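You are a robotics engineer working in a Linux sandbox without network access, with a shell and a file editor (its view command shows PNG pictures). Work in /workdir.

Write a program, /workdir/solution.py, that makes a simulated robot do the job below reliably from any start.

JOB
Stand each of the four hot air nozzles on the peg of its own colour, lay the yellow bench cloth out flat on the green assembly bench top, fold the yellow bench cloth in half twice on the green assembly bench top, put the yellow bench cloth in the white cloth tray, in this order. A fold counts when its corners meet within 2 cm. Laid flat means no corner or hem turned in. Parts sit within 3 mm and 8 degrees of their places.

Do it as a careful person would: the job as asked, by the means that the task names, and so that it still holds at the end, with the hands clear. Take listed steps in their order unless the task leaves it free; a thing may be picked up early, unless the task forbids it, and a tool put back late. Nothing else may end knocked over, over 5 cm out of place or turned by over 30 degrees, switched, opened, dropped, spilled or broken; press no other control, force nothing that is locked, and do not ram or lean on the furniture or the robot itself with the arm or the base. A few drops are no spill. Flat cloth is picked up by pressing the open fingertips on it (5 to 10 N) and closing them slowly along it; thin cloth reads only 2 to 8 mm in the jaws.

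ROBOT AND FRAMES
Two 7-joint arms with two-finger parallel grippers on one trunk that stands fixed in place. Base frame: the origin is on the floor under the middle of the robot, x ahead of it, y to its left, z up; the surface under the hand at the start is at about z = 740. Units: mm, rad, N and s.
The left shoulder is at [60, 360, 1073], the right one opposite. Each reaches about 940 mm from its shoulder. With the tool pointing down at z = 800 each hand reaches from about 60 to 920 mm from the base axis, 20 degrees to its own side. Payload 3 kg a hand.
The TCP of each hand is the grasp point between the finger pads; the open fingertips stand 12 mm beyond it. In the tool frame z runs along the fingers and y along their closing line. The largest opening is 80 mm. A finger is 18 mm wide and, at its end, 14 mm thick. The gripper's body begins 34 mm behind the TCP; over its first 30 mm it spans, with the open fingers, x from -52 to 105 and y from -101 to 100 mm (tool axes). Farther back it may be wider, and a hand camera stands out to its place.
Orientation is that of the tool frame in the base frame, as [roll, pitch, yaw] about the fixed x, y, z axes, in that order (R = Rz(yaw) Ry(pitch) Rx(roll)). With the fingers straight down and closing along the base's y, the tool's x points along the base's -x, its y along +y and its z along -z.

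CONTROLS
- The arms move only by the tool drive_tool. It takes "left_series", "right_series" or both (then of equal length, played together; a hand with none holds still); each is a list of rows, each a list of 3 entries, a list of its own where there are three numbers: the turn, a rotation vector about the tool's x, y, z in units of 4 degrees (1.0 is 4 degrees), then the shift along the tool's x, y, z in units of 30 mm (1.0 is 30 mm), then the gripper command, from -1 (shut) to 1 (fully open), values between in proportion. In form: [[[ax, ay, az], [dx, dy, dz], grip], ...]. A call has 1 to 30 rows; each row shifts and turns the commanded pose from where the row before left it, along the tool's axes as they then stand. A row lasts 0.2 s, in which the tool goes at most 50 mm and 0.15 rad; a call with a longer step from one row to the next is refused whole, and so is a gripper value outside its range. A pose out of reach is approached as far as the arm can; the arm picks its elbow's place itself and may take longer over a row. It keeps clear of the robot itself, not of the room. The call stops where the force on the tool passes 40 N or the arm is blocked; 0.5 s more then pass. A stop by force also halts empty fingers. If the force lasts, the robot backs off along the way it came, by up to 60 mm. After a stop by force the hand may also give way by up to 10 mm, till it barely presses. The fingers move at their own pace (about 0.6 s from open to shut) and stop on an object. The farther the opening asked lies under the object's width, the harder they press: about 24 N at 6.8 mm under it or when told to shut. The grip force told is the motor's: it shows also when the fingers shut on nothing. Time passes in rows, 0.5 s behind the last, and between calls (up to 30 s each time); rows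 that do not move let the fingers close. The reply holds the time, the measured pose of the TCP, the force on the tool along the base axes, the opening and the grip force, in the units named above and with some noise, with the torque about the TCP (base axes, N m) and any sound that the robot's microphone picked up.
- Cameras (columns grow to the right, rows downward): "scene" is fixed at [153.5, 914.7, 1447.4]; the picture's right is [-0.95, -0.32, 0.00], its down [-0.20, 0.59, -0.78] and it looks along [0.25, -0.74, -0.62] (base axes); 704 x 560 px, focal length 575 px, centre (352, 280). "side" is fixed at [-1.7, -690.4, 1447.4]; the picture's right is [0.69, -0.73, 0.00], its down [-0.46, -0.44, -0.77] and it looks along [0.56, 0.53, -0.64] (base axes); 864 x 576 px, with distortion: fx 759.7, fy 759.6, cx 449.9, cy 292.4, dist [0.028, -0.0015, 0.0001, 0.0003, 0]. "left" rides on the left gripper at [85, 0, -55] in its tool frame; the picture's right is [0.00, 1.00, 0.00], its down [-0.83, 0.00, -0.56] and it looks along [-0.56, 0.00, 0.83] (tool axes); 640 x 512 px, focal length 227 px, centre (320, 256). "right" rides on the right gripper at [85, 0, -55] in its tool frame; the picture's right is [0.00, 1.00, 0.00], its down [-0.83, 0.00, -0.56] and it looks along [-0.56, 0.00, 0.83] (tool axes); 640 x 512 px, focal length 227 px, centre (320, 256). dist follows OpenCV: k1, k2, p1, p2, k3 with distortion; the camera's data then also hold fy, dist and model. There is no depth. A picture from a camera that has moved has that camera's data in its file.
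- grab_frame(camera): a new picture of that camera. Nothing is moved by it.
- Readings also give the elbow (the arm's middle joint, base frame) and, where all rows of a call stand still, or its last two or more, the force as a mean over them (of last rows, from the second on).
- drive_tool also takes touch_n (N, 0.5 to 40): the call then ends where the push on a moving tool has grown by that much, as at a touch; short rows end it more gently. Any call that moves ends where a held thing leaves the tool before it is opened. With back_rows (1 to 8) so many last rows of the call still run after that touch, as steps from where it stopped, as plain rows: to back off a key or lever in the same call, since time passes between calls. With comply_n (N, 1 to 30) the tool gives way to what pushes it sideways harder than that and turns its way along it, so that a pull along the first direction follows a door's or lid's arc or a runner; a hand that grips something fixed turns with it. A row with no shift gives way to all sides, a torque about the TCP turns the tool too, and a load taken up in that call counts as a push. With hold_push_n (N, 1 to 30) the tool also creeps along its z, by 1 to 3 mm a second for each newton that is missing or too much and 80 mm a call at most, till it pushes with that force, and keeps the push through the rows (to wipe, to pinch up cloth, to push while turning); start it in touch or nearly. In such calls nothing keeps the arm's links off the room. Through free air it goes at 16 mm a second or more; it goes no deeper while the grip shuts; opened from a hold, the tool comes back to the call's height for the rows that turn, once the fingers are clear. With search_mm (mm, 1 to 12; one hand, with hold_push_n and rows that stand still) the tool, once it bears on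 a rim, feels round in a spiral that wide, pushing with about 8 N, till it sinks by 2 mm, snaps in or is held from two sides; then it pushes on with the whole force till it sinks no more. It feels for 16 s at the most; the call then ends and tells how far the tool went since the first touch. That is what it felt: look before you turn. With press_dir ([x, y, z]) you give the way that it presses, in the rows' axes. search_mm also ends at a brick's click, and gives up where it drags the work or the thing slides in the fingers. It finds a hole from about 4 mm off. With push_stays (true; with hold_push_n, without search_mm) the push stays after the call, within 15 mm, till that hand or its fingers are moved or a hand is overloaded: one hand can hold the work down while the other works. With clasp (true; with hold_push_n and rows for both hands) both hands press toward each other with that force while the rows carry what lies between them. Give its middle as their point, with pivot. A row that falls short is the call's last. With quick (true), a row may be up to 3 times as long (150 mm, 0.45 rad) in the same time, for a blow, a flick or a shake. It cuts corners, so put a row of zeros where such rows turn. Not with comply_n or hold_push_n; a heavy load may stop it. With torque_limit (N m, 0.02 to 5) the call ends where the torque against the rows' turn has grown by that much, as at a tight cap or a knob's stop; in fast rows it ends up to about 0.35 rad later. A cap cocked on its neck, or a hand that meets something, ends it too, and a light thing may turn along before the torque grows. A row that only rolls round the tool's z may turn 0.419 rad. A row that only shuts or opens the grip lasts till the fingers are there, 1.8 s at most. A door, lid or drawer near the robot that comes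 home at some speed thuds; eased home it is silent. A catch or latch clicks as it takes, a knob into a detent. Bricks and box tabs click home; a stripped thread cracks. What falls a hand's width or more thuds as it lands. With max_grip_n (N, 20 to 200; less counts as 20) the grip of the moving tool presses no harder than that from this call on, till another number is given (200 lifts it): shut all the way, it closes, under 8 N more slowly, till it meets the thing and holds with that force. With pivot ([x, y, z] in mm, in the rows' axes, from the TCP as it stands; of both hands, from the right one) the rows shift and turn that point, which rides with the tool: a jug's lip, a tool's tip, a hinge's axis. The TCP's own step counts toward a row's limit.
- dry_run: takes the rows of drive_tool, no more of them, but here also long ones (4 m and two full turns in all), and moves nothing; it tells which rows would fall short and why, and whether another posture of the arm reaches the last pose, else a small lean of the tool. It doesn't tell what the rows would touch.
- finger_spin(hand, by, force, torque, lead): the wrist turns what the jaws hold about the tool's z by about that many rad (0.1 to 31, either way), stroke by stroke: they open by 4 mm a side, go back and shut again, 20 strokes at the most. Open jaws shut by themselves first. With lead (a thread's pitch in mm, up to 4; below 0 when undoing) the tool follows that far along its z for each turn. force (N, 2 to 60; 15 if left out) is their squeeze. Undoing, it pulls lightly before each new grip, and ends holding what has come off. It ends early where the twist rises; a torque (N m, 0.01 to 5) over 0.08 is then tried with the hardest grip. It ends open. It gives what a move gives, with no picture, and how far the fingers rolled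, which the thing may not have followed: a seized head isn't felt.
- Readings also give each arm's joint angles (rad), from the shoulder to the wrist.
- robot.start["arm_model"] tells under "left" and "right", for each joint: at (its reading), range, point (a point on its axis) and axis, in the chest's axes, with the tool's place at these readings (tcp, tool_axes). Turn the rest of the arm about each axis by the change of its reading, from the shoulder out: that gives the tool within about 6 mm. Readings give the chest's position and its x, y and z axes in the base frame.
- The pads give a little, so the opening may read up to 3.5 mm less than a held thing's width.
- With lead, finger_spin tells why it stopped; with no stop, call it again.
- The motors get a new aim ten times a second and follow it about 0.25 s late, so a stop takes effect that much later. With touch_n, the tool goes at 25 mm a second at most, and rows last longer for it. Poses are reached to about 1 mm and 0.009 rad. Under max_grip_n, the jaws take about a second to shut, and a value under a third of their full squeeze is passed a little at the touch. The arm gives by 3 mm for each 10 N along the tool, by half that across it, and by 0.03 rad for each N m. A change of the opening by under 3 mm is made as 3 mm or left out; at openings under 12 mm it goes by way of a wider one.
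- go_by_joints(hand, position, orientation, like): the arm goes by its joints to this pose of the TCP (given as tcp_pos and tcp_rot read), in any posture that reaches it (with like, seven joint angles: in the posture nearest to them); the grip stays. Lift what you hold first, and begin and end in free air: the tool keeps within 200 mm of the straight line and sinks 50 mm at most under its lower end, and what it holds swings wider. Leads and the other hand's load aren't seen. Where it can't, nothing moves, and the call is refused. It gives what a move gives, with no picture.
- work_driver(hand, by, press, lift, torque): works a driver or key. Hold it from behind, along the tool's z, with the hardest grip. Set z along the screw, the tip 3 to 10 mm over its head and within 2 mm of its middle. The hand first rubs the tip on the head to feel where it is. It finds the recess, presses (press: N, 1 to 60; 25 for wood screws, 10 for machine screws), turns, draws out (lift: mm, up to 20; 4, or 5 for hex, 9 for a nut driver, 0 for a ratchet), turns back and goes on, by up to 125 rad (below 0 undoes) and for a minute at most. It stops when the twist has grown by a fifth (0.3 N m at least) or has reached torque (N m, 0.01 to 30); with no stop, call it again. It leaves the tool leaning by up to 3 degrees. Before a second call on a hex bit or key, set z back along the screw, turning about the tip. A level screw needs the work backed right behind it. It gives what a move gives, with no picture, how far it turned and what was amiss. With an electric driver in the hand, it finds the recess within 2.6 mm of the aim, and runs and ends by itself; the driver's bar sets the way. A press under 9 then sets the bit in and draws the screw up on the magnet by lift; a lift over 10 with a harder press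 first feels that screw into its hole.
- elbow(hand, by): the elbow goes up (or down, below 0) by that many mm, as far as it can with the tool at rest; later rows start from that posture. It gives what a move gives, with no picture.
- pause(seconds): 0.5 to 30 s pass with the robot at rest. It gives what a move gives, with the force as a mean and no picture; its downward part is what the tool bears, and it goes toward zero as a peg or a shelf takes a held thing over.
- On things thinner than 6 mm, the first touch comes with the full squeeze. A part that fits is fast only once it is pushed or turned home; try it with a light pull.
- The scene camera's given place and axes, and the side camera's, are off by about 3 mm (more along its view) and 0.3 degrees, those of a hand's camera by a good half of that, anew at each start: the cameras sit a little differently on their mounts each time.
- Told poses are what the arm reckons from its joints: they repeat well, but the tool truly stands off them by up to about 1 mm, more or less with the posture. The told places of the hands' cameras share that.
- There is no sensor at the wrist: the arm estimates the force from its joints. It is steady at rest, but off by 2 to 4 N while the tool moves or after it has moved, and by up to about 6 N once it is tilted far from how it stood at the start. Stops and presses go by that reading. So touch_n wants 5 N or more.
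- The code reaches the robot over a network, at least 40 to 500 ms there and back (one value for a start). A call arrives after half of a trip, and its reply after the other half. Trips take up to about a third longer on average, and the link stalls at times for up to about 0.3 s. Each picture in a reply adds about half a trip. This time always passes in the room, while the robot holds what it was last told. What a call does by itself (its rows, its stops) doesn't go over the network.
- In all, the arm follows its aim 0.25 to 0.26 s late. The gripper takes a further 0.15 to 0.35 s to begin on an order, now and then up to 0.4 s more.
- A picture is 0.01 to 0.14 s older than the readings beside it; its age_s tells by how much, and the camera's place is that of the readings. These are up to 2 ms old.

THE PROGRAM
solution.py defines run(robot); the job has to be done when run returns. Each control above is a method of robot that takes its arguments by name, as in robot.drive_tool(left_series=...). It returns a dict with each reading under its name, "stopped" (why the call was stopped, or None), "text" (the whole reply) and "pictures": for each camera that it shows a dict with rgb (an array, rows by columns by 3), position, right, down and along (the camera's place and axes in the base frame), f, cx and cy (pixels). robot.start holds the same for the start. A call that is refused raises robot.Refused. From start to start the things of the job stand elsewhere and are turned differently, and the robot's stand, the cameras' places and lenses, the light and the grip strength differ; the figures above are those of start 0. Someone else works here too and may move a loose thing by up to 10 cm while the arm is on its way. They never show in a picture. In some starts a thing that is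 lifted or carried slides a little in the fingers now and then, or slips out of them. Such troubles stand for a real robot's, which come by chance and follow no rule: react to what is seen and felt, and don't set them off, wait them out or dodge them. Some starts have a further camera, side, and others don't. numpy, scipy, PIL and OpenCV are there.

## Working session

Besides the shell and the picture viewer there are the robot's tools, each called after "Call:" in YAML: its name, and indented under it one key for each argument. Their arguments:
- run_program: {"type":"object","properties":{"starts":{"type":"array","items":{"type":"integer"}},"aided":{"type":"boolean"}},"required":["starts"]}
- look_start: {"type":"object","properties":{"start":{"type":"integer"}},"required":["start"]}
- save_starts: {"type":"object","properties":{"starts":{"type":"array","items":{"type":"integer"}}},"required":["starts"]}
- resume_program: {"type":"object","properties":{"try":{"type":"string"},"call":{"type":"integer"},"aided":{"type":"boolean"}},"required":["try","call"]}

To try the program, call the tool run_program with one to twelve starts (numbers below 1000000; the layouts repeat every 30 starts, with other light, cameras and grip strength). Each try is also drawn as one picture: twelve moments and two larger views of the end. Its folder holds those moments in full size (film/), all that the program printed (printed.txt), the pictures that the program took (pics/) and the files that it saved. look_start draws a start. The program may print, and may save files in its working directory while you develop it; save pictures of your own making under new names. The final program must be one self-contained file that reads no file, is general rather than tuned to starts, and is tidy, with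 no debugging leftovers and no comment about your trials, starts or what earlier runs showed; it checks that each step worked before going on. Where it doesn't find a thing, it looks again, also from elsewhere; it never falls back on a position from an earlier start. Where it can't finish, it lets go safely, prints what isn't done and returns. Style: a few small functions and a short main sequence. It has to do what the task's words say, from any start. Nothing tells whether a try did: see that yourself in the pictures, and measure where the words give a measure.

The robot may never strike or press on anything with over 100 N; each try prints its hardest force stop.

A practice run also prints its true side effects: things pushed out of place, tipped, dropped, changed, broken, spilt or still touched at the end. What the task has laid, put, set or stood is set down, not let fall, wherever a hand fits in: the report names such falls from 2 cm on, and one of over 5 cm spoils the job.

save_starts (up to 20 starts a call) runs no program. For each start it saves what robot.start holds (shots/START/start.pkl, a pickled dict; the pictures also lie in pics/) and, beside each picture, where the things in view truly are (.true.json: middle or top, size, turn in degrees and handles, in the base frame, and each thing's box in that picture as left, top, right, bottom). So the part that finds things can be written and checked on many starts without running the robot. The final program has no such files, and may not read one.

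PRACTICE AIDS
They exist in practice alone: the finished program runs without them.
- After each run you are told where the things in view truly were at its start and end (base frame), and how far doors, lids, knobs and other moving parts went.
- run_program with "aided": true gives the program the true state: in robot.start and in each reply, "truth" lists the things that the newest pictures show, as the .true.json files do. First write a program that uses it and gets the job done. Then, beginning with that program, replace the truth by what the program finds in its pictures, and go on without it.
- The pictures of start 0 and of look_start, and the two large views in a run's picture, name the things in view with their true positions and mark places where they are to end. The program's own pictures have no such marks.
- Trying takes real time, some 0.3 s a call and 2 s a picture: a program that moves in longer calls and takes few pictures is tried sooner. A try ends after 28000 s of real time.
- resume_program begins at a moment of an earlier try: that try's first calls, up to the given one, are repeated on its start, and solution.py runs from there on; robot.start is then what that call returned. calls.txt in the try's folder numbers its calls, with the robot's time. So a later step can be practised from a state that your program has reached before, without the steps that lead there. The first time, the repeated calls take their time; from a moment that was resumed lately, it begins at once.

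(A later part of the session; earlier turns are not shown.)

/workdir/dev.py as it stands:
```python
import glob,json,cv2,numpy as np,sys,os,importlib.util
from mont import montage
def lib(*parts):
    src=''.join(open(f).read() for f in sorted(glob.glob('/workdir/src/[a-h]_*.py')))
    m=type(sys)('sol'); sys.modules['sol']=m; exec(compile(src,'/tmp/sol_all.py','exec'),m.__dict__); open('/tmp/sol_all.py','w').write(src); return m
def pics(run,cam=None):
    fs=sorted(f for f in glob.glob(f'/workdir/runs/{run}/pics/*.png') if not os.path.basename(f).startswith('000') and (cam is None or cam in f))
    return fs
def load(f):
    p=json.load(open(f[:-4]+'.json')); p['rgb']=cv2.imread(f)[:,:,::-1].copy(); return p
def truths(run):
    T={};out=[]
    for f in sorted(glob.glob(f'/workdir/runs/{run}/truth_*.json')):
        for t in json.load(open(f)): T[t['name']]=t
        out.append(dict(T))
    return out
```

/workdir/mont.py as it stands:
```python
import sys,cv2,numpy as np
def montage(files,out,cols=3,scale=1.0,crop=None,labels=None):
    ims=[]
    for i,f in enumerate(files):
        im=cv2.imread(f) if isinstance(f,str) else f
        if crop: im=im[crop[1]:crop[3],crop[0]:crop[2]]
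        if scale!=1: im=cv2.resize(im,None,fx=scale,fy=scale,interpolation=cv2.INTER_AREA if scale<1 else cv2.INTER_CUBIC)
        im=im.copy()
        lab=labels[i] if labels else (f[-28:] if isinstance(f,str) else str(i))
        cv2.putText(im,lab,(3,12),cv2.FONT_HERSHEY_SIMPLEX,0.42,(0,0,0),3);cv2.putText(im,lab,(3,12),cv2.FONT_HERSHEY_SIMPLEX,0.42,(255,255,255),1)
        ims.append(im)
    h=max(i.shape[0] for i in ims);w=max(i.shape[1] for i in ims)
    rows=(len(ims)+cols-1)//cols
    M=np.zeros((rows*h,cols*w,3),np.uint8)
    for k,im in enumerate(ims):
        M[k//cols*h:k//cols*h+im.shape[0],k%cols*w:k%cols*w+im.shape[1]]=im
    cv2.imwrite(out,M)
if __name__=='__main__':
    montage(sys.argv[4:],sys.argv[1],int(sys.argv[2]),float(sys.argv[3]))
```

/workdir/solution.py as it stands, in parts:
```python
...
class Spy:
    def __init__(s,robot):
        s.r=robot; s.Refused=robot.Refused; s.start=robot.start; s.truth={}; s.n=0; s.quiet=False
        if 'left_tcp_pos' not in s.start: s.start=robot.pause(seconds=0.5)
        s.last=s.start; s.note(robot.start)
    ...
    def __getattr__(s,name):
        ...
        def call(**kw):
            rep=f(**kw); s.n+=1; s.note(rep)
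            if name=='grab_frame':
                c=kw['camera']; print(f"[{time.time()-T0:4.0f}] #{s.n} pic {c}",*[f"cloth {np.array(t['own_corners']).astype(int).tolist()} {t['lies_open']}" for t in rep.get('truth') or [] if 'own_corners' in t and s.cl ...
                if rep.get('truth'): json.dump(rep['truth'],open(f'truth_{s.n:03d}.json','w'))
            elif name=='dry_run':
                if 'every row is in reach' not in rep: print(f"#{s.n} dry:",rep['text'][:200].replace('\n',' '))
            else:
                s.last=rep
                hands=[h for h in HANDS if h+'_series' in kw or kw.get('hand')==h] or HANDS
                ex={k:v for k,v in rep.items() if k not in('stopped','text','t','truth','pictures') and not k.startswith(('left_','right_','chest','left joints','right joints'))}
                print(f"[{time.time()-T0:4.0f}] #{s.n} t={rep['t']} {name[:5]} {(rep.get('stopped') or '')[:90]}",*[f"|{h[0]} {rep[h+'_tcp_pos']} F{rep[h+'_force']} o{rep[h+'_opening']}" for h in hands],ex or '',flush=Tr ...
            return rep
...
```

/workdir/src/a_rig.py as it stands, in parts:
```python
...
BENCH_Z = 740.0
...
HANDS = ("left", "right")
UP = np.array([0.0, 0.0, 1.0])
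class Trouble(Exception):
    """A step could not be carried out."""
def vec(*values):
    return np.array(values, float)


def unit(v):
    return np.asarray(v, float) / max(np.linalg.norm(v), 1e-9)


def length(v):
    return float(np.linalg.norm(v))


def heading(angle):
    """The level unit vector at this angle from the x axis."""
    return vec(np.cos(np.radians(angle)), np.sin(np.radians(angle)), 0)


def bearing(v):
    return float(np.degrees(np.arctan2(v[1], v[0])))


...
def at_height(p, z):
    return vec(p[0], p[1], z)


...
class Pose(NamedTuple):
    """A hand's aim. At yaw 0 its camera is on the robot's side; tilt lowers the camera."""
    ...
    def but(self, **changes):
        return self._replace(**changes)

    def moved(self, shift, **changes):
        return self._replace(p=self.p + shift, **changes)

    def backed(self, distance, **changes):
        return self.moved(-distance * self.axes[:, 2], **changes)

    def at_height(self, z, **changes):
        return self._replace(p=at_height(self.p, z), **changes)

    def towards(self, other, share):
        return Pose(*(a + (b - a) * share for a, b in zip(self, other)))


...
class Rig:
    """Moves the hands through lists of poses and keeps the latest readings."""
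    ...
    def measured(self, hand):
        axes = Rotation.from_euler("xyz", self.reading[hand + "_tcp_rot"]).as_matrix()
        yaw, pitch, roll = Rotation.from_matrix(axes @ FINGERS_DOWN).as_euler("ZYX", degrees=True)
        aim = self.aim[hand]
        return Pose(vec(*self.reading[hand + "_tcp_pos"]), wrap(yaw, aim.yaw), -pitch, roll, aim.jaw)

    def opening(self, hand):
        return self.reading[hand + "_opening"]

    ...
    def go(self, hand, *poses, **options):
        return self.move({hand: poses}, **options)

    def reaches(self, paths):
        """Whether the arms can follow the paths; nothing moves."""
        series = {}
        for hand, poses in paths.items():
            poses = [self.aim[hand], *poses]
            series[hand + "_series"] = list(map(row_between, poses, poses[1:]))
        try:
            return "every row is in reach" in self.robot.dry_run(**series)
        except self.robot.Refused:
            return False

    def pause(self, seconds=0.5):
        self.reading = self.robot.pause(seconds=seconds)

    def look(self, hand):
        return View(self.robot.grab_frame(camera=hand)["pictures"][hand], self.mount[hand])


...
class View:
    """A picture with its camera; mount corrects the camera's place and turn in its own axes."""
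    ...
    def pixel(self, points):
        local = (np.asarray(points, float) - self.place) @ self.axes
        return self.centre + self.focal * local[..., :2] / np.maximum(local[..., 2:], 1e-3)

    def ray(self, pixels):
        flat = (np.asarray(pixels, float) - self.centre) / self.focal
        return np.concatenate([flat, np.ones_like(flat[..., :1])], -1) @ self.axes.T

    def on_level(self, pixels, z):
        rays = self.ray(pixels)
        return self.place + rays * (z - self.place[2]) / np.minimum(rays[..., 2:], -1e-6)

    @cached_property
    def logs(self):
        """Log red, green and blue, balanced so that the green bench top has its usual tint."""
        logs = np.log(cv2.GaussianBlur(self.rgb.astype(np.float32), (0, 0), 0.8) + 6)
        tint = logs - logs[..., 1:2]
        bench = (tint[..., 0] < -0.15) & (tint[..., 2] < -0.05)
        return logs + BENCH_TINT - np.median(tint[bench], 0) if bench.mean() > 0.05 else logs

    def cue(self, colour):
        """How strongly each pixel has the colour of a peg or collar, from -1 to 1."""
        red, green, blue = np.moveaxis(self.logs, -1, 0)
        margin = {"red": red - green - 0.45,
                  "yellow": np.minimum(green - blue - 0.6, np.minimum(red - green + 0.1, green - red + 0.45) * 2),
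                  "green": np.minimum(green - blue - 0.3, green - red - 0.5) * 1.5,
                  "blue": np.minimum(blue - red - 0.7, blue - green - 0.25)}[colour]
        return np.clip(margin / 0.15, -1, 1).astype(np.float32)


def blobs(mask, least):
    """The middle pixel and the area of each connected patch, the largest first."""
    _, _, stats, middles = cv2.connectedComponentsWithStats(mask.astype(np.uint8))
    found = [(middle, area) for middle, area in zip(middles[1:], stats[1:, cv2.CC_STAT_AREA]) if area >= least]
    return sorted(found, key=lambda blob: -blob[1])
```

View /workdir/view/a.png

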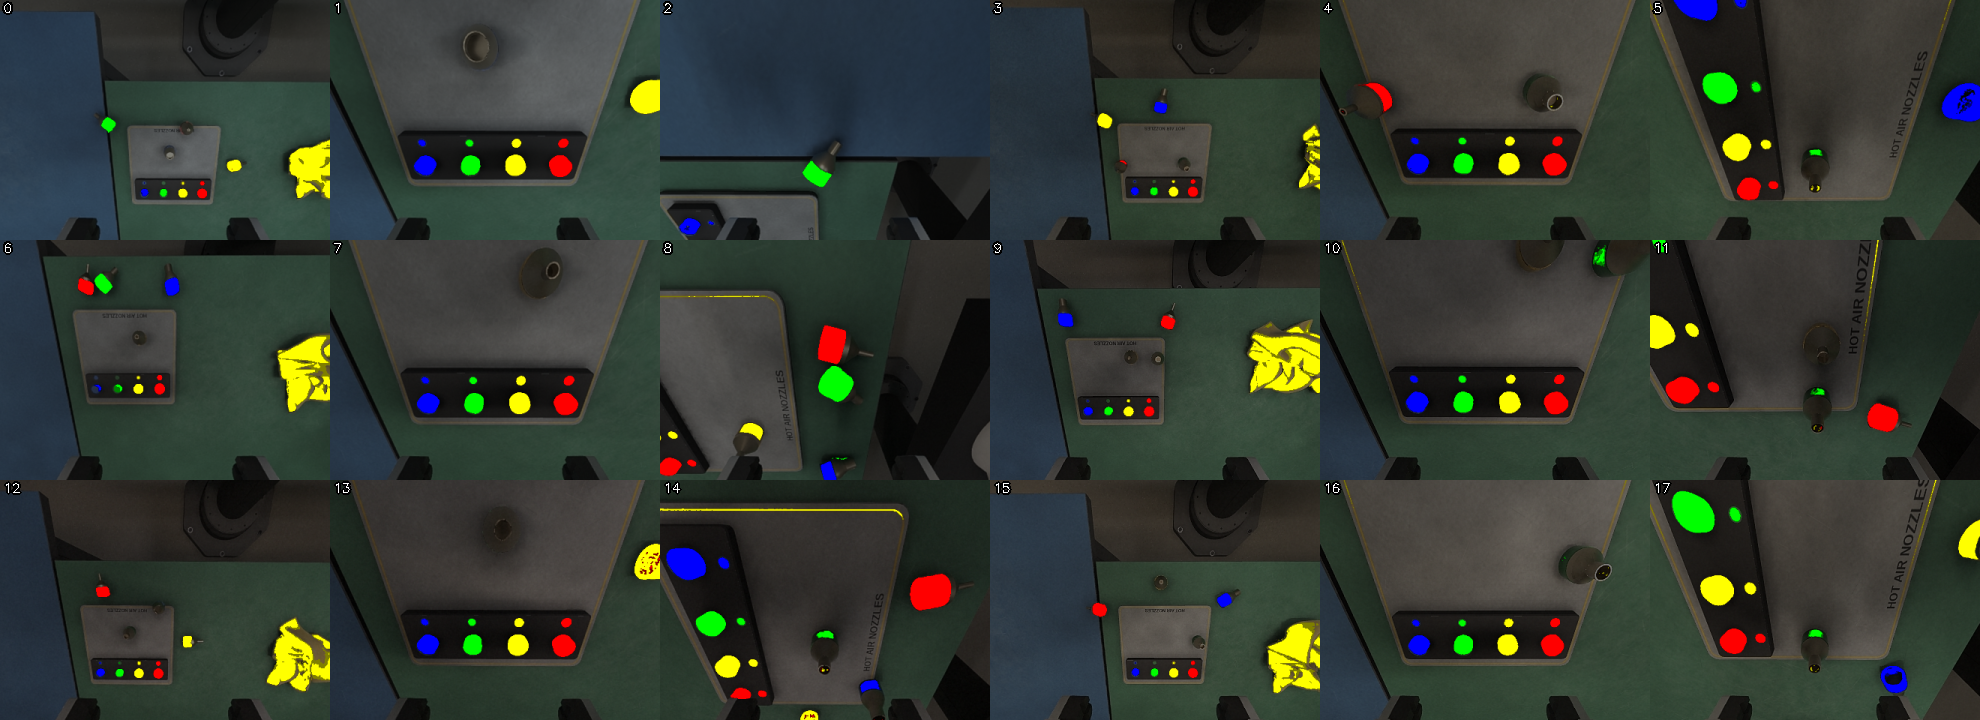

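```bash
cd /workdir; python3 - <<'E'
s=open('src/a_rig.py').read()
i=s.index('    def cue(self, colour):'); j=s.index('def blobs')
s=s[:i]+'''    @cached_property
    def cues(self):
        """How strongly each pixel looks like each collar colour, or like metal, from -1 to 1."""
        red, green, blue = np.moveaxis(self.logs, -1, 0)
        yellow_hue = np.minimum(red - green + 0.1, green - red + 0.45)
        cues = {"red": np.minimum(red - green - 0.45, green - blue + 0.3),
                "yellow": np.minimum(green - blue - 0.6, 2 * yellow_hue),
                "green": 2 * np.minimum(green - (red + blue) / 2 - 0.37, np.minimum(green - blue, green - red) - 0.2),
                "blue": np.minimum(blue - red - 0.66, blue - green - 0.2)}
        coarse = np.clip(self.logs[::2, ::2] * 44, 0, 255).astype(np.uint8)
        change = self.logs - cv2.resize(cv2.medianBlur(coarse, 41), red.shape[::-1]) / np.float32(44)
        strange = np.linalg.norm(change - 0.85 * change.mean(-1, keepdims=True), axis=-1)
        cues["metal"] = np.minimum(2.5 * (strange - 0.1), -np.max(list(cues.values()), 0))
        return {name: np.clip(cue / 0.15, -1, 1) for name, cue in cues.items()}

    def sample(self, image, points, outside=0.0):
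        """The image's values where the points show; outside where the hand hides them."""
        columns, rows = np.moveaxis(self.pixel(points), -1, 0)
        values = ndimage.map_coordinates(image, [rows, columns], order=1, cval=outside)
        hidden = (rows > 430) | ((rows > 312) & (np.abs(columns - self.centre[0]) > 75))
        return np.where(hidden, outside, values)


'''+s[j:]
open('src/a_rig.py','w').write(s)
E
cat > src/b_noz_see.py <<'E'


# ---------------------------------------------------------------- finding pegs and nozzles

TUBE_RADIUS = {"blue": 7.0, "green": 4.6, "yellow": 3.3, "red": 2.2}
COLLAR_RADIUS = 13.0
PANEL_Z, RACK_Z, PEG_Z = 748.0, 762.0, 772.0


class Nozzle(NamedTuple):
    colour: str
    base: np.ndarray
    axis: np.ndarray

    @property
    def standing(self):
        return self.axis[2] > 0.8

    def point(self, height):
        return self.base + height * self.axis


class Rack(NamedTuple):
    """The pegs' feet by colour. The rack stands across the far end of its panel."""
    pegs: dict

    @property
    def middle(self):
        return np.mean(list(self.pegs.values()), 0)

    @property
    def axes(self):
        along = unit(self.pegs["red"] - self.pegs["blue"])
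        return np.array([np.cross(along, UP), along, UP])

    def floor(self, points):
        """The height of what carries a thing at these places."""
        x, y, _ = np.moveaxis((points - self.middle) @ self.axes.T, -1, 0)
        return np.select([(abs(x + 3.5) < 26) & (abs(y) < 88), (abs(x + 53.5) < 97) & (abs(y) < 102)],
                         [RACK_Z, PANEL_Z], BENCH_Z)

    def carries(self, nozzle):
        return nozzle.standing and length(nozzle.base - self.pegs[nozzle.colour]) < 5


def nozzle_skin(colour):
    """Patches of a nozzle's surface: place and area vector about its own axis, and whether they are collar."""
    tube = TUBE_RADIUS[colour]
    outline = vec([0, 0], [COLLAR_RADIUS, 0], [COLLAR_RADIUS, 16], [12.5, 19], [tube, 31], [tube, 43], [0, 43])
    angles = np.radians(np.arange(0, 360, 15))
    out = np.stack([np.cos(angles), np.sin(angles), 0 * angles], -1)
    places, areas, collar = [], [], []
    for index, (start, end) in enumerate(zip(outline, outline[1:])):
        count = int(np.ceil(length(end - start) / 1.6))
        dr, dh = (end - start) / count
        for share in (np.arange(count) + 0.5) / count:
            radius, height = start + share * (end - start)
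            places.append(radius * out + height * UP)
            areas.append((dh * out - dr * UP) * radius * np.radians(15))
            collar += [index < 2] * len(out)
    return np.concatenate(places), np.concatenate(areas), np.array(collar)


def resting(guesses, rack):
    """Bases and axes for guesses (x, y of the collar's middle, bearing, lean) that rest on their floor."""
    frames = Rotation.from_euler("ZY", guesses[:, 2:], degrees=True).as_matrix()
    up, level = frames[:, 2, 2], np.sin(np.radians(guesses[:, 3]))
    middles = np.c_[guesses[:, :2], 0 * up]
    middles[:, 2] = rack.floor(middles) + 8 * abs(up) + COLLAR_RADIUS * abs(level)
    return middles - 8 * frames[:, :, 2], frames


def nozzle_match(views, colour, skin, bases, frames):
    """The area, in square mm per view, over which each placed nozzle agrees with the pictures."""
    places, areas, collar = skin
    points = bases[:, None] + places @ frames.transpose(0, 2, 1)
    facing = areas @ frames.transpose(0, 2, 1)
    total = 0
    for view in views:
        sight = view.place - points
        seen = np.maximum((facing * sight).sum(-1) / np.linalg.norm(sight, axis=-1), 0)
        total += (seen[:, collar] * view.sample(view.cues[colour], points[:, collar])).sum(1)
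        total += (seen[:, ~collar] * view.sample(view.cues["metal"], points[:, ~collar])).sum(1) * 0.4
    return total / len(views)


def fit_nozzle(views, colour, near, rack):
    """The standing or lying nozzle near a place that explains the pictures best, and its match."""
    skin, dice = nozzle_skin(colour), np.random.default_rng(0)
    results = []
    for lean, spread, least, most in ((0, vec(7, 7, 0, 0), 0, 0), (102, vec(5, 5, 30, 7), 90, 113)):
        guesses = vec(near[0], near[1], 0, lean) + dice.normal(size=(120, 4)) * spread * vec(1, 1, 10, 1)
        for narrowing in 0.62 ** np.arange(8):
            guesses[:, 3] = np.clip(guesses[:, 3], least, most)
            match = nozzle_match(views, colour, skin, *resting(guesses, rack))
            best = guesses[np.argsort(-match)[:6]]
            guesses = np.r_[best, np.repeat(best, 8, 0) + dice.normal(size=(48, 4)) * spread * narrowing / 2]
        bases, frames = resting(best, rack)
        results.append((Nozzle(colour, bases[0], frames[0, :, 2]), match.max()))
    return max(results, key=lambda result: result[1])
E
cat > t1.py <<'E'
from dev import *
import time
S=lib()
C=dict(fine='red',small='yellow',medium='green',wide='blue')
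def draw(v,n):
    u=v.pixel(n.point(21)).astype(int); k=3
    im=cv2.resize(cv2.getRectSubPix(v.rgb[:,:,::-1].copy(),(96,96),(u[0]-0.5,u[1]-0.5)),None,fx=k,fy=k,interpolation=cv2.INTER_CUBIC)
    e1=S.unit(np.cross(n.axis,[0.1,0.2,1]));e2=np.cross(n.axis,e1);a=np.linspace(0,6.283,40)[:,None]
    for h,r in((0,13),(16,13),(43,S.TUBE_RADIUS[n.colour])):
        q=(v.pixel(n.point(h)+r*(np.cos(a)*e1+np.sin(a)*e2))-u+48.5)*k-0.5
        cv2.polylines(im,[(q*16).astype(np.int32)],True,(255,0,255),1,cv2.LINE_AA,4)
    return im
if __name__=='__main__':
  ims=[];lab=[]
  M={1:[0.96,-0.21,-1.08,0,0.09,0],3:[-0.49,1.08,-1.14,0.04,0.01,-0.06],13:[-0.89,2.29,-0.27,0.05,0,0],18:[0.53,-0.19,-1.55,0.04,0,-0.05],25:[0.45,0.54,-1.02,0,0,0]}
  for s in (1,3,13,18,25):
    run=f'014_start{s}'; fs=pics(run,'right'); T=truths(run)[-1]; rc=np.array(T['nozzle rack']['centre'])
    rack=S.Rack({c:rc+[3.5,(i-1.5)*44,2] for i,c in enumerate(('blue','green','yellow','red'))})
    for i,n in enumerate(C):
        t=T[n+' nozzle']; out=[]
        for k in (0,1):
            v=S.View(load(fs[4+2*i+k]),np.array(M[s])); t0=time.time()
            N,m=S.fit_nozzle([v],C[n],np.array(t['centre'])+[3,-4,0],rack)
            out.append(f"{(N.point(21.5)-t['centre']).round(1)} tilt {np.degrees(np.arccos(N.axis[2])):.0f} az {S.bearing(N.axis):.0f} m {m:.0f} {time.time()-t0:.1f}s")
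            ims.append(draw(v,N)); lab.append(f'{s} {n}')
        print(s,n,t['tilt'],' | '.join(out))
  montage(ims,'view/a.png',8,0.8,labels=lab)
E
python3 t1.py
```

```text
1 fine 0 [0.5 1.  0.5] tilt 0 az 0 m 256 0.3s | [ 1.8 -0.7  0.5] tilt 0 az 0 m 112 0.3s
1 small 111 [ 1.6 -1.1 -0.7] tilt 110 az 96 m 477 0.3s | [ 0.3  0.  -1.1] tilt 113 az 97 m 594 0.3s
1 medium 107 [ 0.2 -0.4  0.2] tilt 104 az -124 m 510 0.2s | [-1.5 -2.5  1.6] tilt 94 az -131 m 491 0.2s
1 wide 0 [0.4 2.  0.5] tilt 0 az 0 m -71 0.2s | [2.3 0.4 0.5] tilt 0 az 0 m 111 0.2s
3 fine 0 [-0.3  2.   0.5] tilt 0 az 0 m 227 0.3s | [1.1 1.1 0.5] tilt 0 az 0 m 229 0.2s
3 small 111 [-1.4 -1.   1.2] tilt 98 az -121 m 452 0.3s | [-0.7 -0.3  1. ] tilt 99 az -113 m 465 0.3s
3 medium 0 [0.  2.5 0.5] tilt 0 az 0 m 156 0.2s | [0.8 1.3 0.5] tilt 0 az 0 m 47 0.2s
3 wide 103 [-0.7  0.9  0.5] tilt 94 az 168 m 485 0.2s | [-0.8  2.2 -0.5] tilt 103 az 169 m 541 0.2s
13 fine 92 [-1.2  0.9  0.8] tilt 92 az 160 m 476 0.2s | [1.2 0.3 0.6] tilt 94 az 160 m 377 0.2s
13 small 0 [ 1.5 -0.5  0.5] tilt 0 az 0 m 233 0.2s | [-0.9  1.6  0.5] tilt 0 az 0 m 233 0.2s
13 medium 0 [-1.7  1.5  0.5] tilt 0 az 0 m 188 0.3s | [ 1.6 -0.5  0.5] tilt 0 az 0 m 256 0.3s
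13 wide 103 [ 2.7  0.1 -0.8] tilt 105 az -174 m 515 0.2s | [-1.4  0.8  0.2] tilt 98 az -169 m 534 0.2s
18 fine 97 [-1.9  1.6  0.5] tilt 95 az -170 m 456 0.2s | [ 0.4  2.  -0.4] tilt 102 az -171 m 431 0.2s
18 small 92 [ -0.9 -25.9   0.9] tilt 91 az -92 m 413 0.2s | [-1.2  1.3 -1.3] tilt 107 az 92 m 502 0.2s
18 medium 0 [-0.7  2.3  0.5] tilt 0 az 0 m 192 0.2s | [0.1 1.3 0.5] tilt 0 az 0 m 203 0.3s
18 wide 0 [-0.4  1.6  0.5] tilt 0 az 0 m 218 0.2s | [-0.5  1.6  0.5] tilt 0 az 0 m 207 0.3s
25 fine 111 [0.6 0.8 0.6] tilt 108 az -97 m 413 0.3s | [-0.6 -2.8  1.9] tilt 99 az -108 m 399 0.2s
25 small 0 [2.7 0.4 0.5] tilt 0 az 0 m 260 0.3s | [0.8 2.6 0.5] tilt 0 az 0 m 285 0.3s
25 medium 0 [-0.2  2.2  0.5] tilt 0 az 0 m 193 0.3s | [ 2.4 -0.4  0.5] tilt 0 az 0 m 109 0.2s
25 wide 104 [-1.1  1.6  0.9] tilt 91 az 125 m 462 0.2s | [-0.7  2.   0.1] tilt 98 az 122 m 562 0.2s
```

View /workdir/view/a.png

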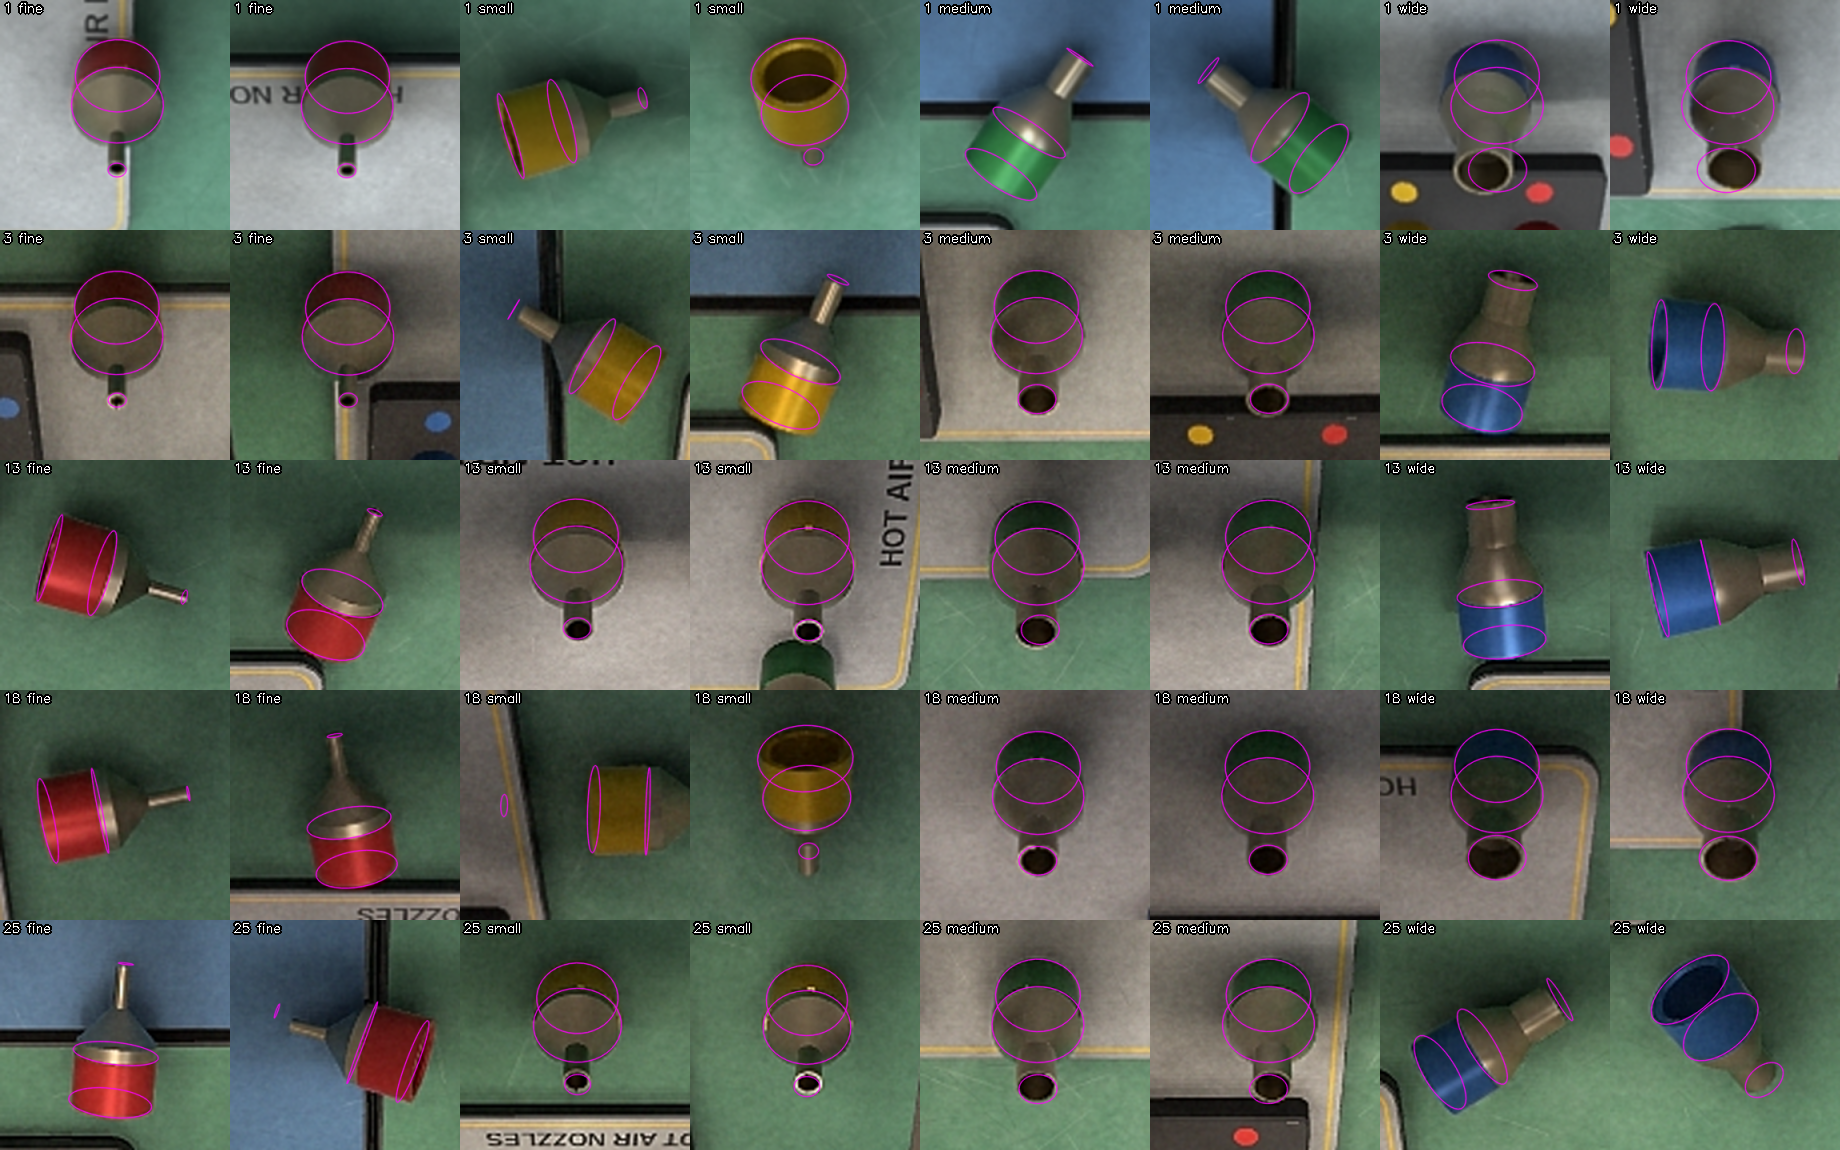

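```bash
cd /workdir; python3 - <<'E'
s=open('src/a_rig.py').read()
i=s.index('        red, green, blue = np.moveaxis(self.logs, -1, 0)\n        yellow_hue'); j=s.index('    def sample')
s=s[:i]+'''        red, green, blue = np.moveaxis(self.logs, -1, 0)
        coarse = np.clip(self.logs[::2, ::2] * 44, 0, 255).astype(np.uint8)
        ground = cv2.resize(cv2.medianBlur(coarse, 41), red.shape[::-1]) / np.float32(44)
        blue_bench = ndimage.maximum_filter(ground[..., 2] - ground[..., 0], 41) > 0.4
        yellow_hue = np.minimum(red - green + 0.1, green - red + 0.45)
        green_hue = np.minimum(green - blue, green - red) - 0.2
        cues = {"red": np.minimum(red - green - 0.45, green - blue + 0.3),
                "yellow": np.minimum(green - blue - 0.6, 2 * yellow_hue),
                "green": 2 * np.minimum(green - (red + blue) / 2 - 0.36, green_hue),
                "blue": np.minimum(blue - red - np.where(blue_bench, 0.66, 0.4), blue - green - 0.1)}
        change = self.logs - ground
        strange = np.linalg.norm(change - 0.85 * change.mean(-1, keepdims=True), axis=-1)
        cues["metal"] = np.minimum(2.5 * (strange - 0.1), -np.max(list(cues.values()), 0))
        return {name: np.clip(cue / 0.15, -1, 1) for name, cue in cues.items()}

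    @cached_property
    def cloth(self):
        """The pixels of the largest patch of cloth yellow."""
        red, green, blue = np.moveaxis(self.logs, -1, 0)
        yellow = (green - blue > 0.4) & (red - green > -0.1) & (red - green < 0.4)
        patches, _ = ndimage.label(ndimage.binary_opening(yellow, iterations=1))
        areas = np.bincount(patches.ravel())
        areas[0] = 0
        return ndimage.binary_fill_holes(patches == areas.argmax()) if areas.max() > 0 else patches > 0

'''+s[j:]
s=s[:s.index('def blobs')]+'''def blobs(view, colour, z, least, most):
    """The middle pixels of the patches of a colour whose area, taken at this height, lies between the bounds."""
    mask = ndimage.binary_opening(view.cues[colour] > -0.3, np.ones((3, 3)))
    _, _, stats, middles = cv2.connectedComponentsWithStats(mask.astype(np.uint8))
    depths = (view.on_level(middles[1:], z) - view.place) @ view.axes[:, 2]
    areas = stats[1:, cv2.CC_STAT_AREA] * (depths / view.focal) ** 2 / np.linalg.norm(view.ray(middles[1:]), axis=1)
    return middles[1:][(areas > least) & (areas < most)]
'''
open('src/a_rig.py','w').write(s)
s=open('src/b_noz_see.py').read()
s=s[:s.index('def resting')]+'''def resting(guesses, rack):
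    """Bases and axes for guesses of the collar's middle (x, y, height over its rest), bearing and lean."""
    frames = Rotation.from_euler("ZY", guesses[:, 3:], degrees=True).as_matrix()
    axes = frames[:, :, 2]
    middles = guesses[:, :3].copy()
    middles[:, 2] += rack.floor(middles) + 8 * abs(axes[:, 2]) + COLLAR_RADIUS * np.hypot(axes[:, 0], axes[:, 1])
    return middles - 8 * axes, frames


def nozzle_match(views, colour, skin, bases, frames):
    """The area, summed over the views, in which each placed nozzle agrees with the pictures."""
    places, areas, collar = skin
    points = bases[:, None] + places @ frames.transpose(0, 2, 1)
    facing = areas @ frames.transpose(0, 2, 1)
    total = 0
    for view in views:
        sight = view.place - points
        seen = np.maximum((facing * sight).sum(-1) / np.linalg.norm(sight, axis=-1), 0)
        total += (seen[:, collar] * view.sample(view.cues[colour], points[:, collar])).sum(1)
        total += (seen[:, ~collar] * view.sample(view.cues["metal"], points[:, ~collar])).sum(1) * 0.4
    return total


def climb(score, guesses, spread, low, high, rounds=8):
    """Random search that narrows round the best guesses. Returns the best one and its score."""
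    dice = np.random.default_rng(0)
    for narrowing in 0.65 ** np.arange(rounds):
        guesses = np.clip(guesses, low, high)
        scores = score(guesses)
        best = guesses[np.argsort(-scores)[:5]]
        guesses = np.r_[best, np.repeat(best, 8, 0) + dice.normal(size=(40, len(spread))) * spread * narrowing]
    return best[0], scores.max()


def fit_nozzle(views, colour, near, rack, may_lie=True):
    """The standing or lying nozzle near a place that explains the pictures best, and its match."""
    skin = nozzle_skin(colour)
    x, y = near[:2]

    def search(guesses, spread, leans, rise):
        low, high = vec(x - 25, y - 25, -2, -720, leans[0]), vec(x + 25, y + 25, rise, 720, leans[1])
        return climb(lambda g: nozzle_match(views, colour, skin, *resting(g, rack)), vec(*guesses), spread, low, high)

    shifts = list(product((-8, 0, 8), repeat=2))
    found = [search([(x + dx, y + dy, 0, 0, 0) for dx, dy in shifts], vec(4, 4, 2, 0, 0), (0, 0), 11)]
    if may_lie:
        spread = vec(3, 3, 1, 12, 5)
        guess, match = search([(x + dx, y + dy, 0, turn, 102) for dx, dy in shifts for turn in range(0, 360, 30)],
                              spread, (90, 113), 3)
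        found += [(guess, match), search([guess + vec(0, 0, 0, turn, 0) for turn in (160, 180, 200)], spread, (90, 113), 3)]
    guess, match = max(found, key=lambda result: result[1])
    bases, frames = resting(guess[None], rack)
    return Nozzle(colour, bases[0], frames[0, :, 2]), match


def find_nozzle(views, colour, rack):
    """The nozzle of this colour, or None if the views do not show it."""
    places = []
    for view in views:
        for place in view.on_level(blobs(view, colour, 756, 25, 1100), 756):
            fresh = all(length(place - other) > 14 for other in places)
            if fresh and length(place - rack.middle) < 380 and not on_cloth(view, place):
                places.append(place)
    fits = [fit_nozzle(views, colour, place, rack) for place in places if length(place - rack.pegs[colour]) > 30]
    fits.append(fit_nozzle(views, colour, rack.pegs[colour], rack, may_lie=False))
    nozzle, match = max(fits, key=lambda fit: fit[1])
    return nozzle if match > 90 else None


def on_cloth(view, place):
    return view.cloth.sum() > 2500 and view.sample(view.cloth.astype(np.float32), place[None])[0] > 0


def peg_row(view):
    """The pixels of four bare pegs that stand in an even row, by colour, or None."""
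    choices = [blobs(view, colour, PEG_Z - 5, 150, 520) for colour in TUBE_RADIUS]
    for pixels in product(*choices):
        steps = np.diff(view.on_level(vec(*pixels), PEG_Z - 5), axis=0)
        if np.abs(steps - steps.mean(0)).max() < 4 and abs(length(steps.mean(0)) - 44) < 4:
            return vec(*pixels)
    return None


def find_rack(rig):
    """Finds the pegs, and from views all round them the true seat of the right hand's camera."""
    for place in (vec(480, -320, 1000), vec(420, -420, 1000), vec(560, -240, 1000), vec(500, -330, 1100)):
        rig.go("right", Pose(place, 0, -15))
        view = rig.look("right")
        if (pixels := peg_row(view)) is not None:
            break
    else:
        raise Trouble("the nozzle rack was not found")
    rough = view.on_level(pixels, PEG_Z - 6)
    sights = []
    for yaw in (0, 90, 180):
        rig.go("right", Pose(at_height(rough.mean(0), 860), yaw))
        view = rig.look("right")
        if (pixels := peg_row(view)) is not None:
            sights.append((view.picture, pixels))
    if len(sights) < 2:
        raise Trouble("the pegs could not be measured")

    def misfit(values):
        mount, pegs = values[:6], values[6:].reshape(4, 3)
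        seen = [(View(picture, mount).pixel(pegs) - pixels).ravel() / 0.5 for picture, pixels in sights]
        even = np.diff(pegs, 2, axis=0).ravel() / 0.2
        return np.concatenate([*seen, even, mount[:3] / 1.5, mount[3:] / 0.15, (pegs[:, 2] - PEG_Z + 6) / 0.3])

    values = least_squares(misfit, np.r_[np.zeros(6), rough.ravel()]).x
    rig.mount["right"] = values[:6]
    return Rack({colour: at_height(peg, RACK_Z) for colour, peg in zip(TUBE_RADIUS, values[6:].reshape(4, 3))})


def survey(rig, rack):
    """All four nozzles. Takes more views from other sides as long as one is missing."""
    views = []
    for x, y, z, yaw in ((-20, 0, 180, 180), (-90, -70, 170, 90), (-130, 0, 170, 0), (-60, 40, 200, -70), (0, -60, 300, 120)):
        rig.go("right", eased(Pose(rack.middle + vec(x, y, z), yaw, 3)))
        views.append(rig.look("right"))
        if len(views) > 1:
            nozzles = [find_nozzle(views[-3:], colour, rack) for colour in TUBE_RADIUS]
            if all(nozzles):
                break
    return [nozzle for nozzle in nozzles if nozzle]
'''
open('src/b_noz_see.py','w').write(s)
E
cat > src/c_noz_do.py <<'E'


# ---------------------------------------------------------------- putting the nozzles on their pegs

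RIGHT_SHOULDER = vec(60, -360, 1073)
CARRY_Z = 845.0
GRIP_HEIGHT = 15.0


def eased(pose):
    """Leans a pose close to the right shoulder, which the folded elbow could not reach upright."""
    out = (pose.p - RIGHT_SHOULDER)[:2]
    lean = np.clip((300 - length(out)) / 3.5, 0, 25) * heading(bearing(out) - pose.yaw)
    return pose.but(tilt=pose.tilt - lean[0], roll=pose.roll - lean[1])


def obstacles(rack, nozzles):
    """Balls (x, y, z, radius) that stand for the rack, the panel's edge and the nozzles."""
    edges = [(x - 3.5, y, -7, 7) for x in (-19, 19) for y in range(-81, 82, 9)]
    edges += [(x, y, -18, 4) for x in (-144, 37) for y in range(-96, 97, 8)]
    edges += [(x, y, -18, 4) for x in range(-144, 38, 8) for y in (-96, 96)]
    balls = [(*(rack.middle + vec(x, y, z) @ rack.axes), radius) for x, y, z, radius in edges]
    balls += [(*nozzle.point(height), radius) for nozzle in nozzles for height, radius in ((8, 15), (24, 9), (37, 7))]
    return vec(*balls)


def clearance(pose, balls):
    """The least gap between the hand (fingertips, fingers, body, block, camera) and the balls."""
    half = pose.jaw / 2
    low = vec([-10, half, -10], [-12, half, -36], [-22, 0, -130], [-53, 0, -90], [70, 0, -90])
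    high = vec([10, half + 15, 12], [12, half + 27, -10], [22, 101, -34], [-22, 20, -45], [115, 18, -46])
    local = (balls[:, :3] - pose.p) @ pose.axes
    local[:, 1] = abs(local[:, 1])
    outside = np.maximum(np.maximum(low[:, None] - local, local - high[:, None]), 0)
    return float((np.linalg.norm(outside, axis=-1) - balls[:, 3]).min())


def best_grasp(nozzle, balls):
    """The grasp with the most room, on the collar unless a lying nozzle is too crowded there."""
    if nozzle.standing:
        choices = [Pose(nozzle.point(GRIP_HEIGHT), yaw, jaw=40) for yaw in range(0, 180, 10)]
        return max(choices, key=lambda pose: min(clearance(pose, balls), 12) - abs(pose.yaw - 90) / 100)
    yaws = [yaw for yaw in bearing(nozzle.axis) + vec(-180, 0, 180, 360) if -80 < yaw < 180]
    tube_jaw = max(2 * TUBE_RADIUS[nozzle.colour] + 10, 16)
    by_collar = [Pose(nozzle.point(GRIP_HEIGHT) + 5 * UP, yaw, jaw=jaw) for yaw in yaws for jaw in (40, 34)]
    by_tube = [Pose(at_height(nozzle.point(39), nozzle.base[2]), yaw, jaw=tube_jaw) for yaw in yaws]
    grasp = max(by_collar, key=lambda pose: min(clearance(pose, balls), 2))
    fallback = max(by_tube, key=lambda pose: clearance(pose, balls))
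    return fallback if clearance(grasp, balls) < min(-3, clearance(fallback, balls)) else grasp


def look_closely(rig, nozzle, yaw, rack):
    """The nozzle as seen from nearby, from two sides; None if it is no longer there."""
    views = []
    for turn in (yaw - 80 if yaw > 50 else yaw + 80, yaw):
        rig.go("right", eased(Pose(at_height(nozzle.point(15), CARRY_Z), turn)))
        views.append(rig.look("right"))
    seen, _ = fit_nozzle(views, nozzle.colour, nozzle.point(8), rack, may_lie=not on_rack(nozzle, rack))
    skin, frame = nozzle_skin(seen.colour), Rotation.align_vectors(seen.axis, UP)[0].as_matrix()
    return seen if nozzle_match(views[-1:], seen.colour, skin, seen.base[None], frame[None])[0] > 40 else None


def on_rack(nozzle, rack):
    return length((nozzle.base - rack.pegs[nozzle.colour])[:2]) < 25


def shut(rig, hand):
    """Shuts the fingers where they are and returns the width that they hold."""
    closed = rig.aim[hand].but(jaw=0)
    rig.go(hand, closed, closed)
    return rig.opening(hand)


def pick(rig, grasp):
    """Takes a nozzle and lifts it. Returns whether it is in the fingers."""
    above = eased(grasp.at_height(CARRY_Z))
    rig.go("right", above, above.towards(grasp, 0.5).but(step=25))
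    if rig.go("right", grasp.but(step=5), touch_n=8) is None and shut(rig, "right") > 2:
        rig.go("right", above.towards(grasp, 0.7).but(jaw=0, step=10), above.but(jaw=0, step=25))
        if rig.opening("right") > 2:
            return True
    let_go(rig, grasp.jaw)
    return False


def let_go(rig, jaw=40):
    """Opens the right hand and takes it up out of the way."""
    pose = rig.aim["right"].but(jaw=jaw)
    rig.go("right", pose, pose, pose.backed(25, step=12), eased(Pose(at_height(pose.p, CARRY_Z + 20), pose.yaw, jaw=jaw)))


def free_place(rack, balls):
    """A place on the bench beyond the panel with room to lean the hand both ways."""
    places = [Pose(at_height(rack.middle + vec(150, y, 0), BENCH_Z + 18), 90, jaw=0) for y in (20, -30, 70, 120)]
    return max(places, key=lambda pose: min(20, *(clearance(pose.but(tilt=tilt), balls) for tilt in (-50, 0, 35))))


def lower_until_touch(rig, pose):
    """Comes down on to the pose from above; returns how far above it the held thing touched."""
    rig.go("right", pose.moved(14 * UP, step=25))
    rig.go("right", pose.but(step=4), touch_n=7)
    return rig.measured("right").p[2] - pose.p[2]


def stand_up(rig, nozzle, grasp, place):
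    """Lays the held nozzle down, takes it again leaning over its tip, and turns it on to its collar."""
    tip_ahead = nozzle.axis @ heading(grasp.yaw) > 0
    over_tip, over_collar = (-50, 35) if tip_ahead else (33, -52)
    shift = (nozzle.point(GRIP_HEIGHT) - grasp.p) @ heading(grasp.yaw) * heading(place.yaw)
    rig.go("right", place.at_height(CARRY_Z))
    lower_until_touch(rig, place.at_height(BENCH_Z + 13.5 + grasp.p[2] - nozzle.point(GRIP_HEIGHT)[2]))
    loose = place.moved(shift, jaw=38)
    rig.go("right", rig.aim["right"].but(jaw=38), loose.but(step=8), loose.but(tilt=over_tip))
    if shut(rig, "right") > 15:
        turned = place.but(tilt=over_collar)
        rig.go("right", rig.aim["right"].moved(30 * UP, step=15), turned.moved(30 * UP))
        lower_until_touch(rig, turned.at_height(BENCH_Z + 16))
    let_go(rig, 46)


def put_on_peg(rig, peg, place):
    """Slides the held nozzle on to the peg; if it will not go on, stands it on the bench instead."""
    seat = Pose(peg + GRIP_HEIGHT * UP, 90, jaw=0)
    rig.go("right", seat.at_height(CARRY_Z))
    gap = lower_until_touch(rig, seat.moved(-2 * UP)) - 2
    if gap > 4:
        still = rig.aim["right"]
        rig.go("right", still, still, hold_push_n=10, search_mm=5)
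        gap = rig.measured("right").p[2] - seat.p[2]
    if gap > 6:
        rig.go("right", seat.at_height(CARRY_Z), place.at_height(CARRY_Z))
        lower_until_touch(rig, place.at_height(BENCH_Z + GRIP_HEIGHT - 1))
    let_go(rig, 38)


def rack_nozzles(rig):
    """Puts nozzles on their pegs, the standing ones first, until all four are seen seated."""
    rack = find_rack(rig)
    for _ in range(22):
        nozzles = survey(rig, rack)
        loose = [nozzle for nozzle in nozzles if not rack.carries(nozzle)]
        if not loose:
            if len(nozzles) == len(rack.pegs):
                return rack
            raise Trouble("a nozzle was not found")
        nozzle = max(loose, key=lambda nozzle: (nozzle.standing, nozzle.base[0]))
        balls = obstacles(rack, [other for other in nozzles if other is not nozzle])
        nozzle = look_closely(rig, nozzle, best_grasp(nozzle, balls).yaw, rack)
        if nozzle is None or rack.carries(nozzle):
            continue
        grasp = best_grasp(nozzle, balls)
        if not pick(rig, grasp):
            continue
        if nozzle.standing:
            put_on_peg(rig, rack.pegs[nozzle.colour], free_place(rack, balls))
        else:
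            stand_up(rig, nozzle, grasp, free_place(rack, balls))
    raise Trouble("not all nozzles could be put on their pegs")
E
cat > src/dbg.py <<'E'


# ---- development only
import time, pickle, json, traceback
T0=time.time(); LOG=open('log.txt','w'); SPY=None
def log(*a): print(*a,file=LOG,flush=True)
def short(x):
    if isinstance(x,np.ndarray): return str(np.round(x,2 if abs(x).max()<1.01 else 1).tolist()) if x.size<=24 else f'arr{x.shape}'
    if isinstance(x,(float,np.floating)): return f'{x:.1f}'
    if isinstance(x,dict): return '{'+', '.join(f'{k}:{short(v)}' for k,v in x.items())+'}'
    if isinstance(x,(list,tuple)): return (type(x).__name__ if hasattr(x,'_fields') else '')+'('+', '.join(map(short,x))+')'
    if isinstance(x,(str,int,bool,np.bool_,np.integer,type(None))): return str(x)
    return type(x).__name__
def trace(*names):
    for n in names:
        def wrapf(f,n=n):
            def g(*a,**k):
                r=f(*a,**k); log(f'   > {n}',*[short(x) for x in a if isinstance(x,str)],'=',short(r)[:600]); return r
            return g
        globals()[n]=wrapf(globals()[n])
class Spy:
    cloth_on=False; noz_on=False
    def __init__(s,robot):
        global SPY; SPY=s
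        s.r=robot; s.Refused=robot.Refused; s.start=robot.start; s.truth={}; s.n=0
        if 'left_tcp_pos' not in s.start: s.start=robot.pause(seconds=0.5)
        s.last=s.start; s.note(robot.start)
    def note(s,rep):
        for t in rep.get('truth') or []: s.truth[t['name']]=t
    def __getattr__(s,name):
        f=getattr(s.r,name)
        def call(**kw):
            rep=f(**kw); s.n+=1; s.note(rep)
            if name=='grab_frame':
                tr=rep.get('truth') or []
                log(f"[{time.time()-T0:4.0f}] #{s.n} pic {kw['camera']}",*[f"cloth {np.array(t['own_corners']).astype(int).tolist()} {t['lies_open']}" for t in tr if 'own_corners' in t and s.cloth_on],*[f"{t['name'][:3]} {np.array(t['centre']).astype(int).tolist()} t{t['tilt']}" for t in tr if t['name'].endswith('nozzle') and s.noz_on])
                if tr: json.dump(tr,open(f'truth_{s.n:03d}.json','w'))
            elif name=='dry_run':
                if 'every row is in reach' not in rep: log(f"#{s.n} dry:",rep['text'][:200].replace('\n',' '))
            else:
                s.last=rep
                hands=[h for h in HANDS if h+'_series' in kw or kw.get('hand')==h] or HANDS
                ex={k:v for k,v in rep.items() if k not in('stopped','text','t','truth','pictures') and not k.startswith(('left_','right_','chest','left joints','right joints'))}
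                log(f"[{time.time()-T0:4.0f}] #{s.n} t={rep['t']} {name[:5]} {(rep.get('stopped') or '')[:90]}",*[f"|{h[0]} {rep[h+'_tcp_pos']} F{rep[h+'_force']} o{rep[h+'_opening']}" for h in hands],ex or '')
            return rep
        return call
E
cat > src/x2.py <<'E'
trace('find_rack','find_nozzle','look_closely','best_grasp','pick','lower_until_touch','free_place')
def run(robot):
    spy=Spy(robot); spy.noz_on=True; rig=Rig(spy)
    rig.go('left',Pose(vec(520,300,1060),0,-25))
    try: rack_nozzles(rig); print('done')
    except Trouble as e: print('trouble',e)
    except Exception: print(traceback.format_exc())
E
cat > mk.sh <<'E'
#!/bin/sh
cd /workdir; cat src/[a-h]_*.py src/dbg.py src/$1.py > solution.py; python3 -m py_compile solution.py; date
E
chmod +x mk.sh; cat > t2.py <<'E'
from t1 import *
for s in (1,3,10,13,18,25):
    run=f'014_start{s}'; fs=pics(run,'right'); T=truths(run)[-1]; rc=np.array(T['nozzle rack']['centre'])
    print(s,[S.peg_row(S.View(load(f))) is not None for f in fs[:4]])
    rack=S.Rack({c:rc+[3.5,(i-1.5)*44,2] for i,c in enumerate(('blue','green','yellow','red'))})
    for i,n in enumerate(C):
        t=T[n+' nozzle']; v=[S.View(load(fs[4+2*i+k])) for k in (0,1)]; t0=time.time()
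        N,m=S.fit_nozzle(v,C[n],np.array(t['centre'])+[3,-4,0],rack)
        print('  ',n,t['tilt'],f"{(N.point(21.5)-t['centre']).round(1)} tilt {np.degrees(np.arccos(N.axis[2])):.0f} az {S.bearing(N.axis):.0f} m {m:.0f} {time.time()-t0:.1f}s")
E
python3 t2.py; ./mk.sh x2
```

```text
1 [True, True, True, True]
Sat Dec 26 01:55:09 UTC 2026Traceback (most recent call last):
  File "/workdir/t2.py", line 8, in <module>
    N,m=S.fit_nozzle(v,C[n],np.array(t['centre'])+[3,-4,0],rack)
        ~~~~~~~~~~~~^^^^^^^^^^^^^^^^^^^^^^^^^^^^^^^^^^^^^^^^^^^^
  File "/tmp/sol_all.py", line 359, in fit_nozzle
    found += [(guess, match), search([guess + vec(0, 0, 0, turn, 0) for turn in (160, 180, 200)], spread, (90, 113), 3)]
                              ~~~~~~^^^^^^^^^^^^^^^^^^^^^^^^^^^^^^^^^^^^^^^^^^^^^^^^^^^^^^^^^^^^^^^^^^^^^^^^^^^^^^^^^^^
  File "/tmp/sol_all.py", line 351, in search
    return climb(lambda g: nozzle_match(views, colour, skin, *resting(g, rack)), vec(*guesses), spread, low, high)
  File "/tmp/sol_all.py", line 340, in climb
    guesses = np.r_[best, np.repeat(best, 8, 0) + dice.normal(size=(40, len(spread))) * spread * narrowing]
                          ~~~~~~~~~~~~~~~~~~~~~~^~~~~~~~~~~~~~~~~~~~~~~~~~~~~~~~~~~~~~~~~~~~~~~~~~~~~~~~~~
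ValueError: operands could not be broadcast together with shapes (24,5) (40,5) 
```

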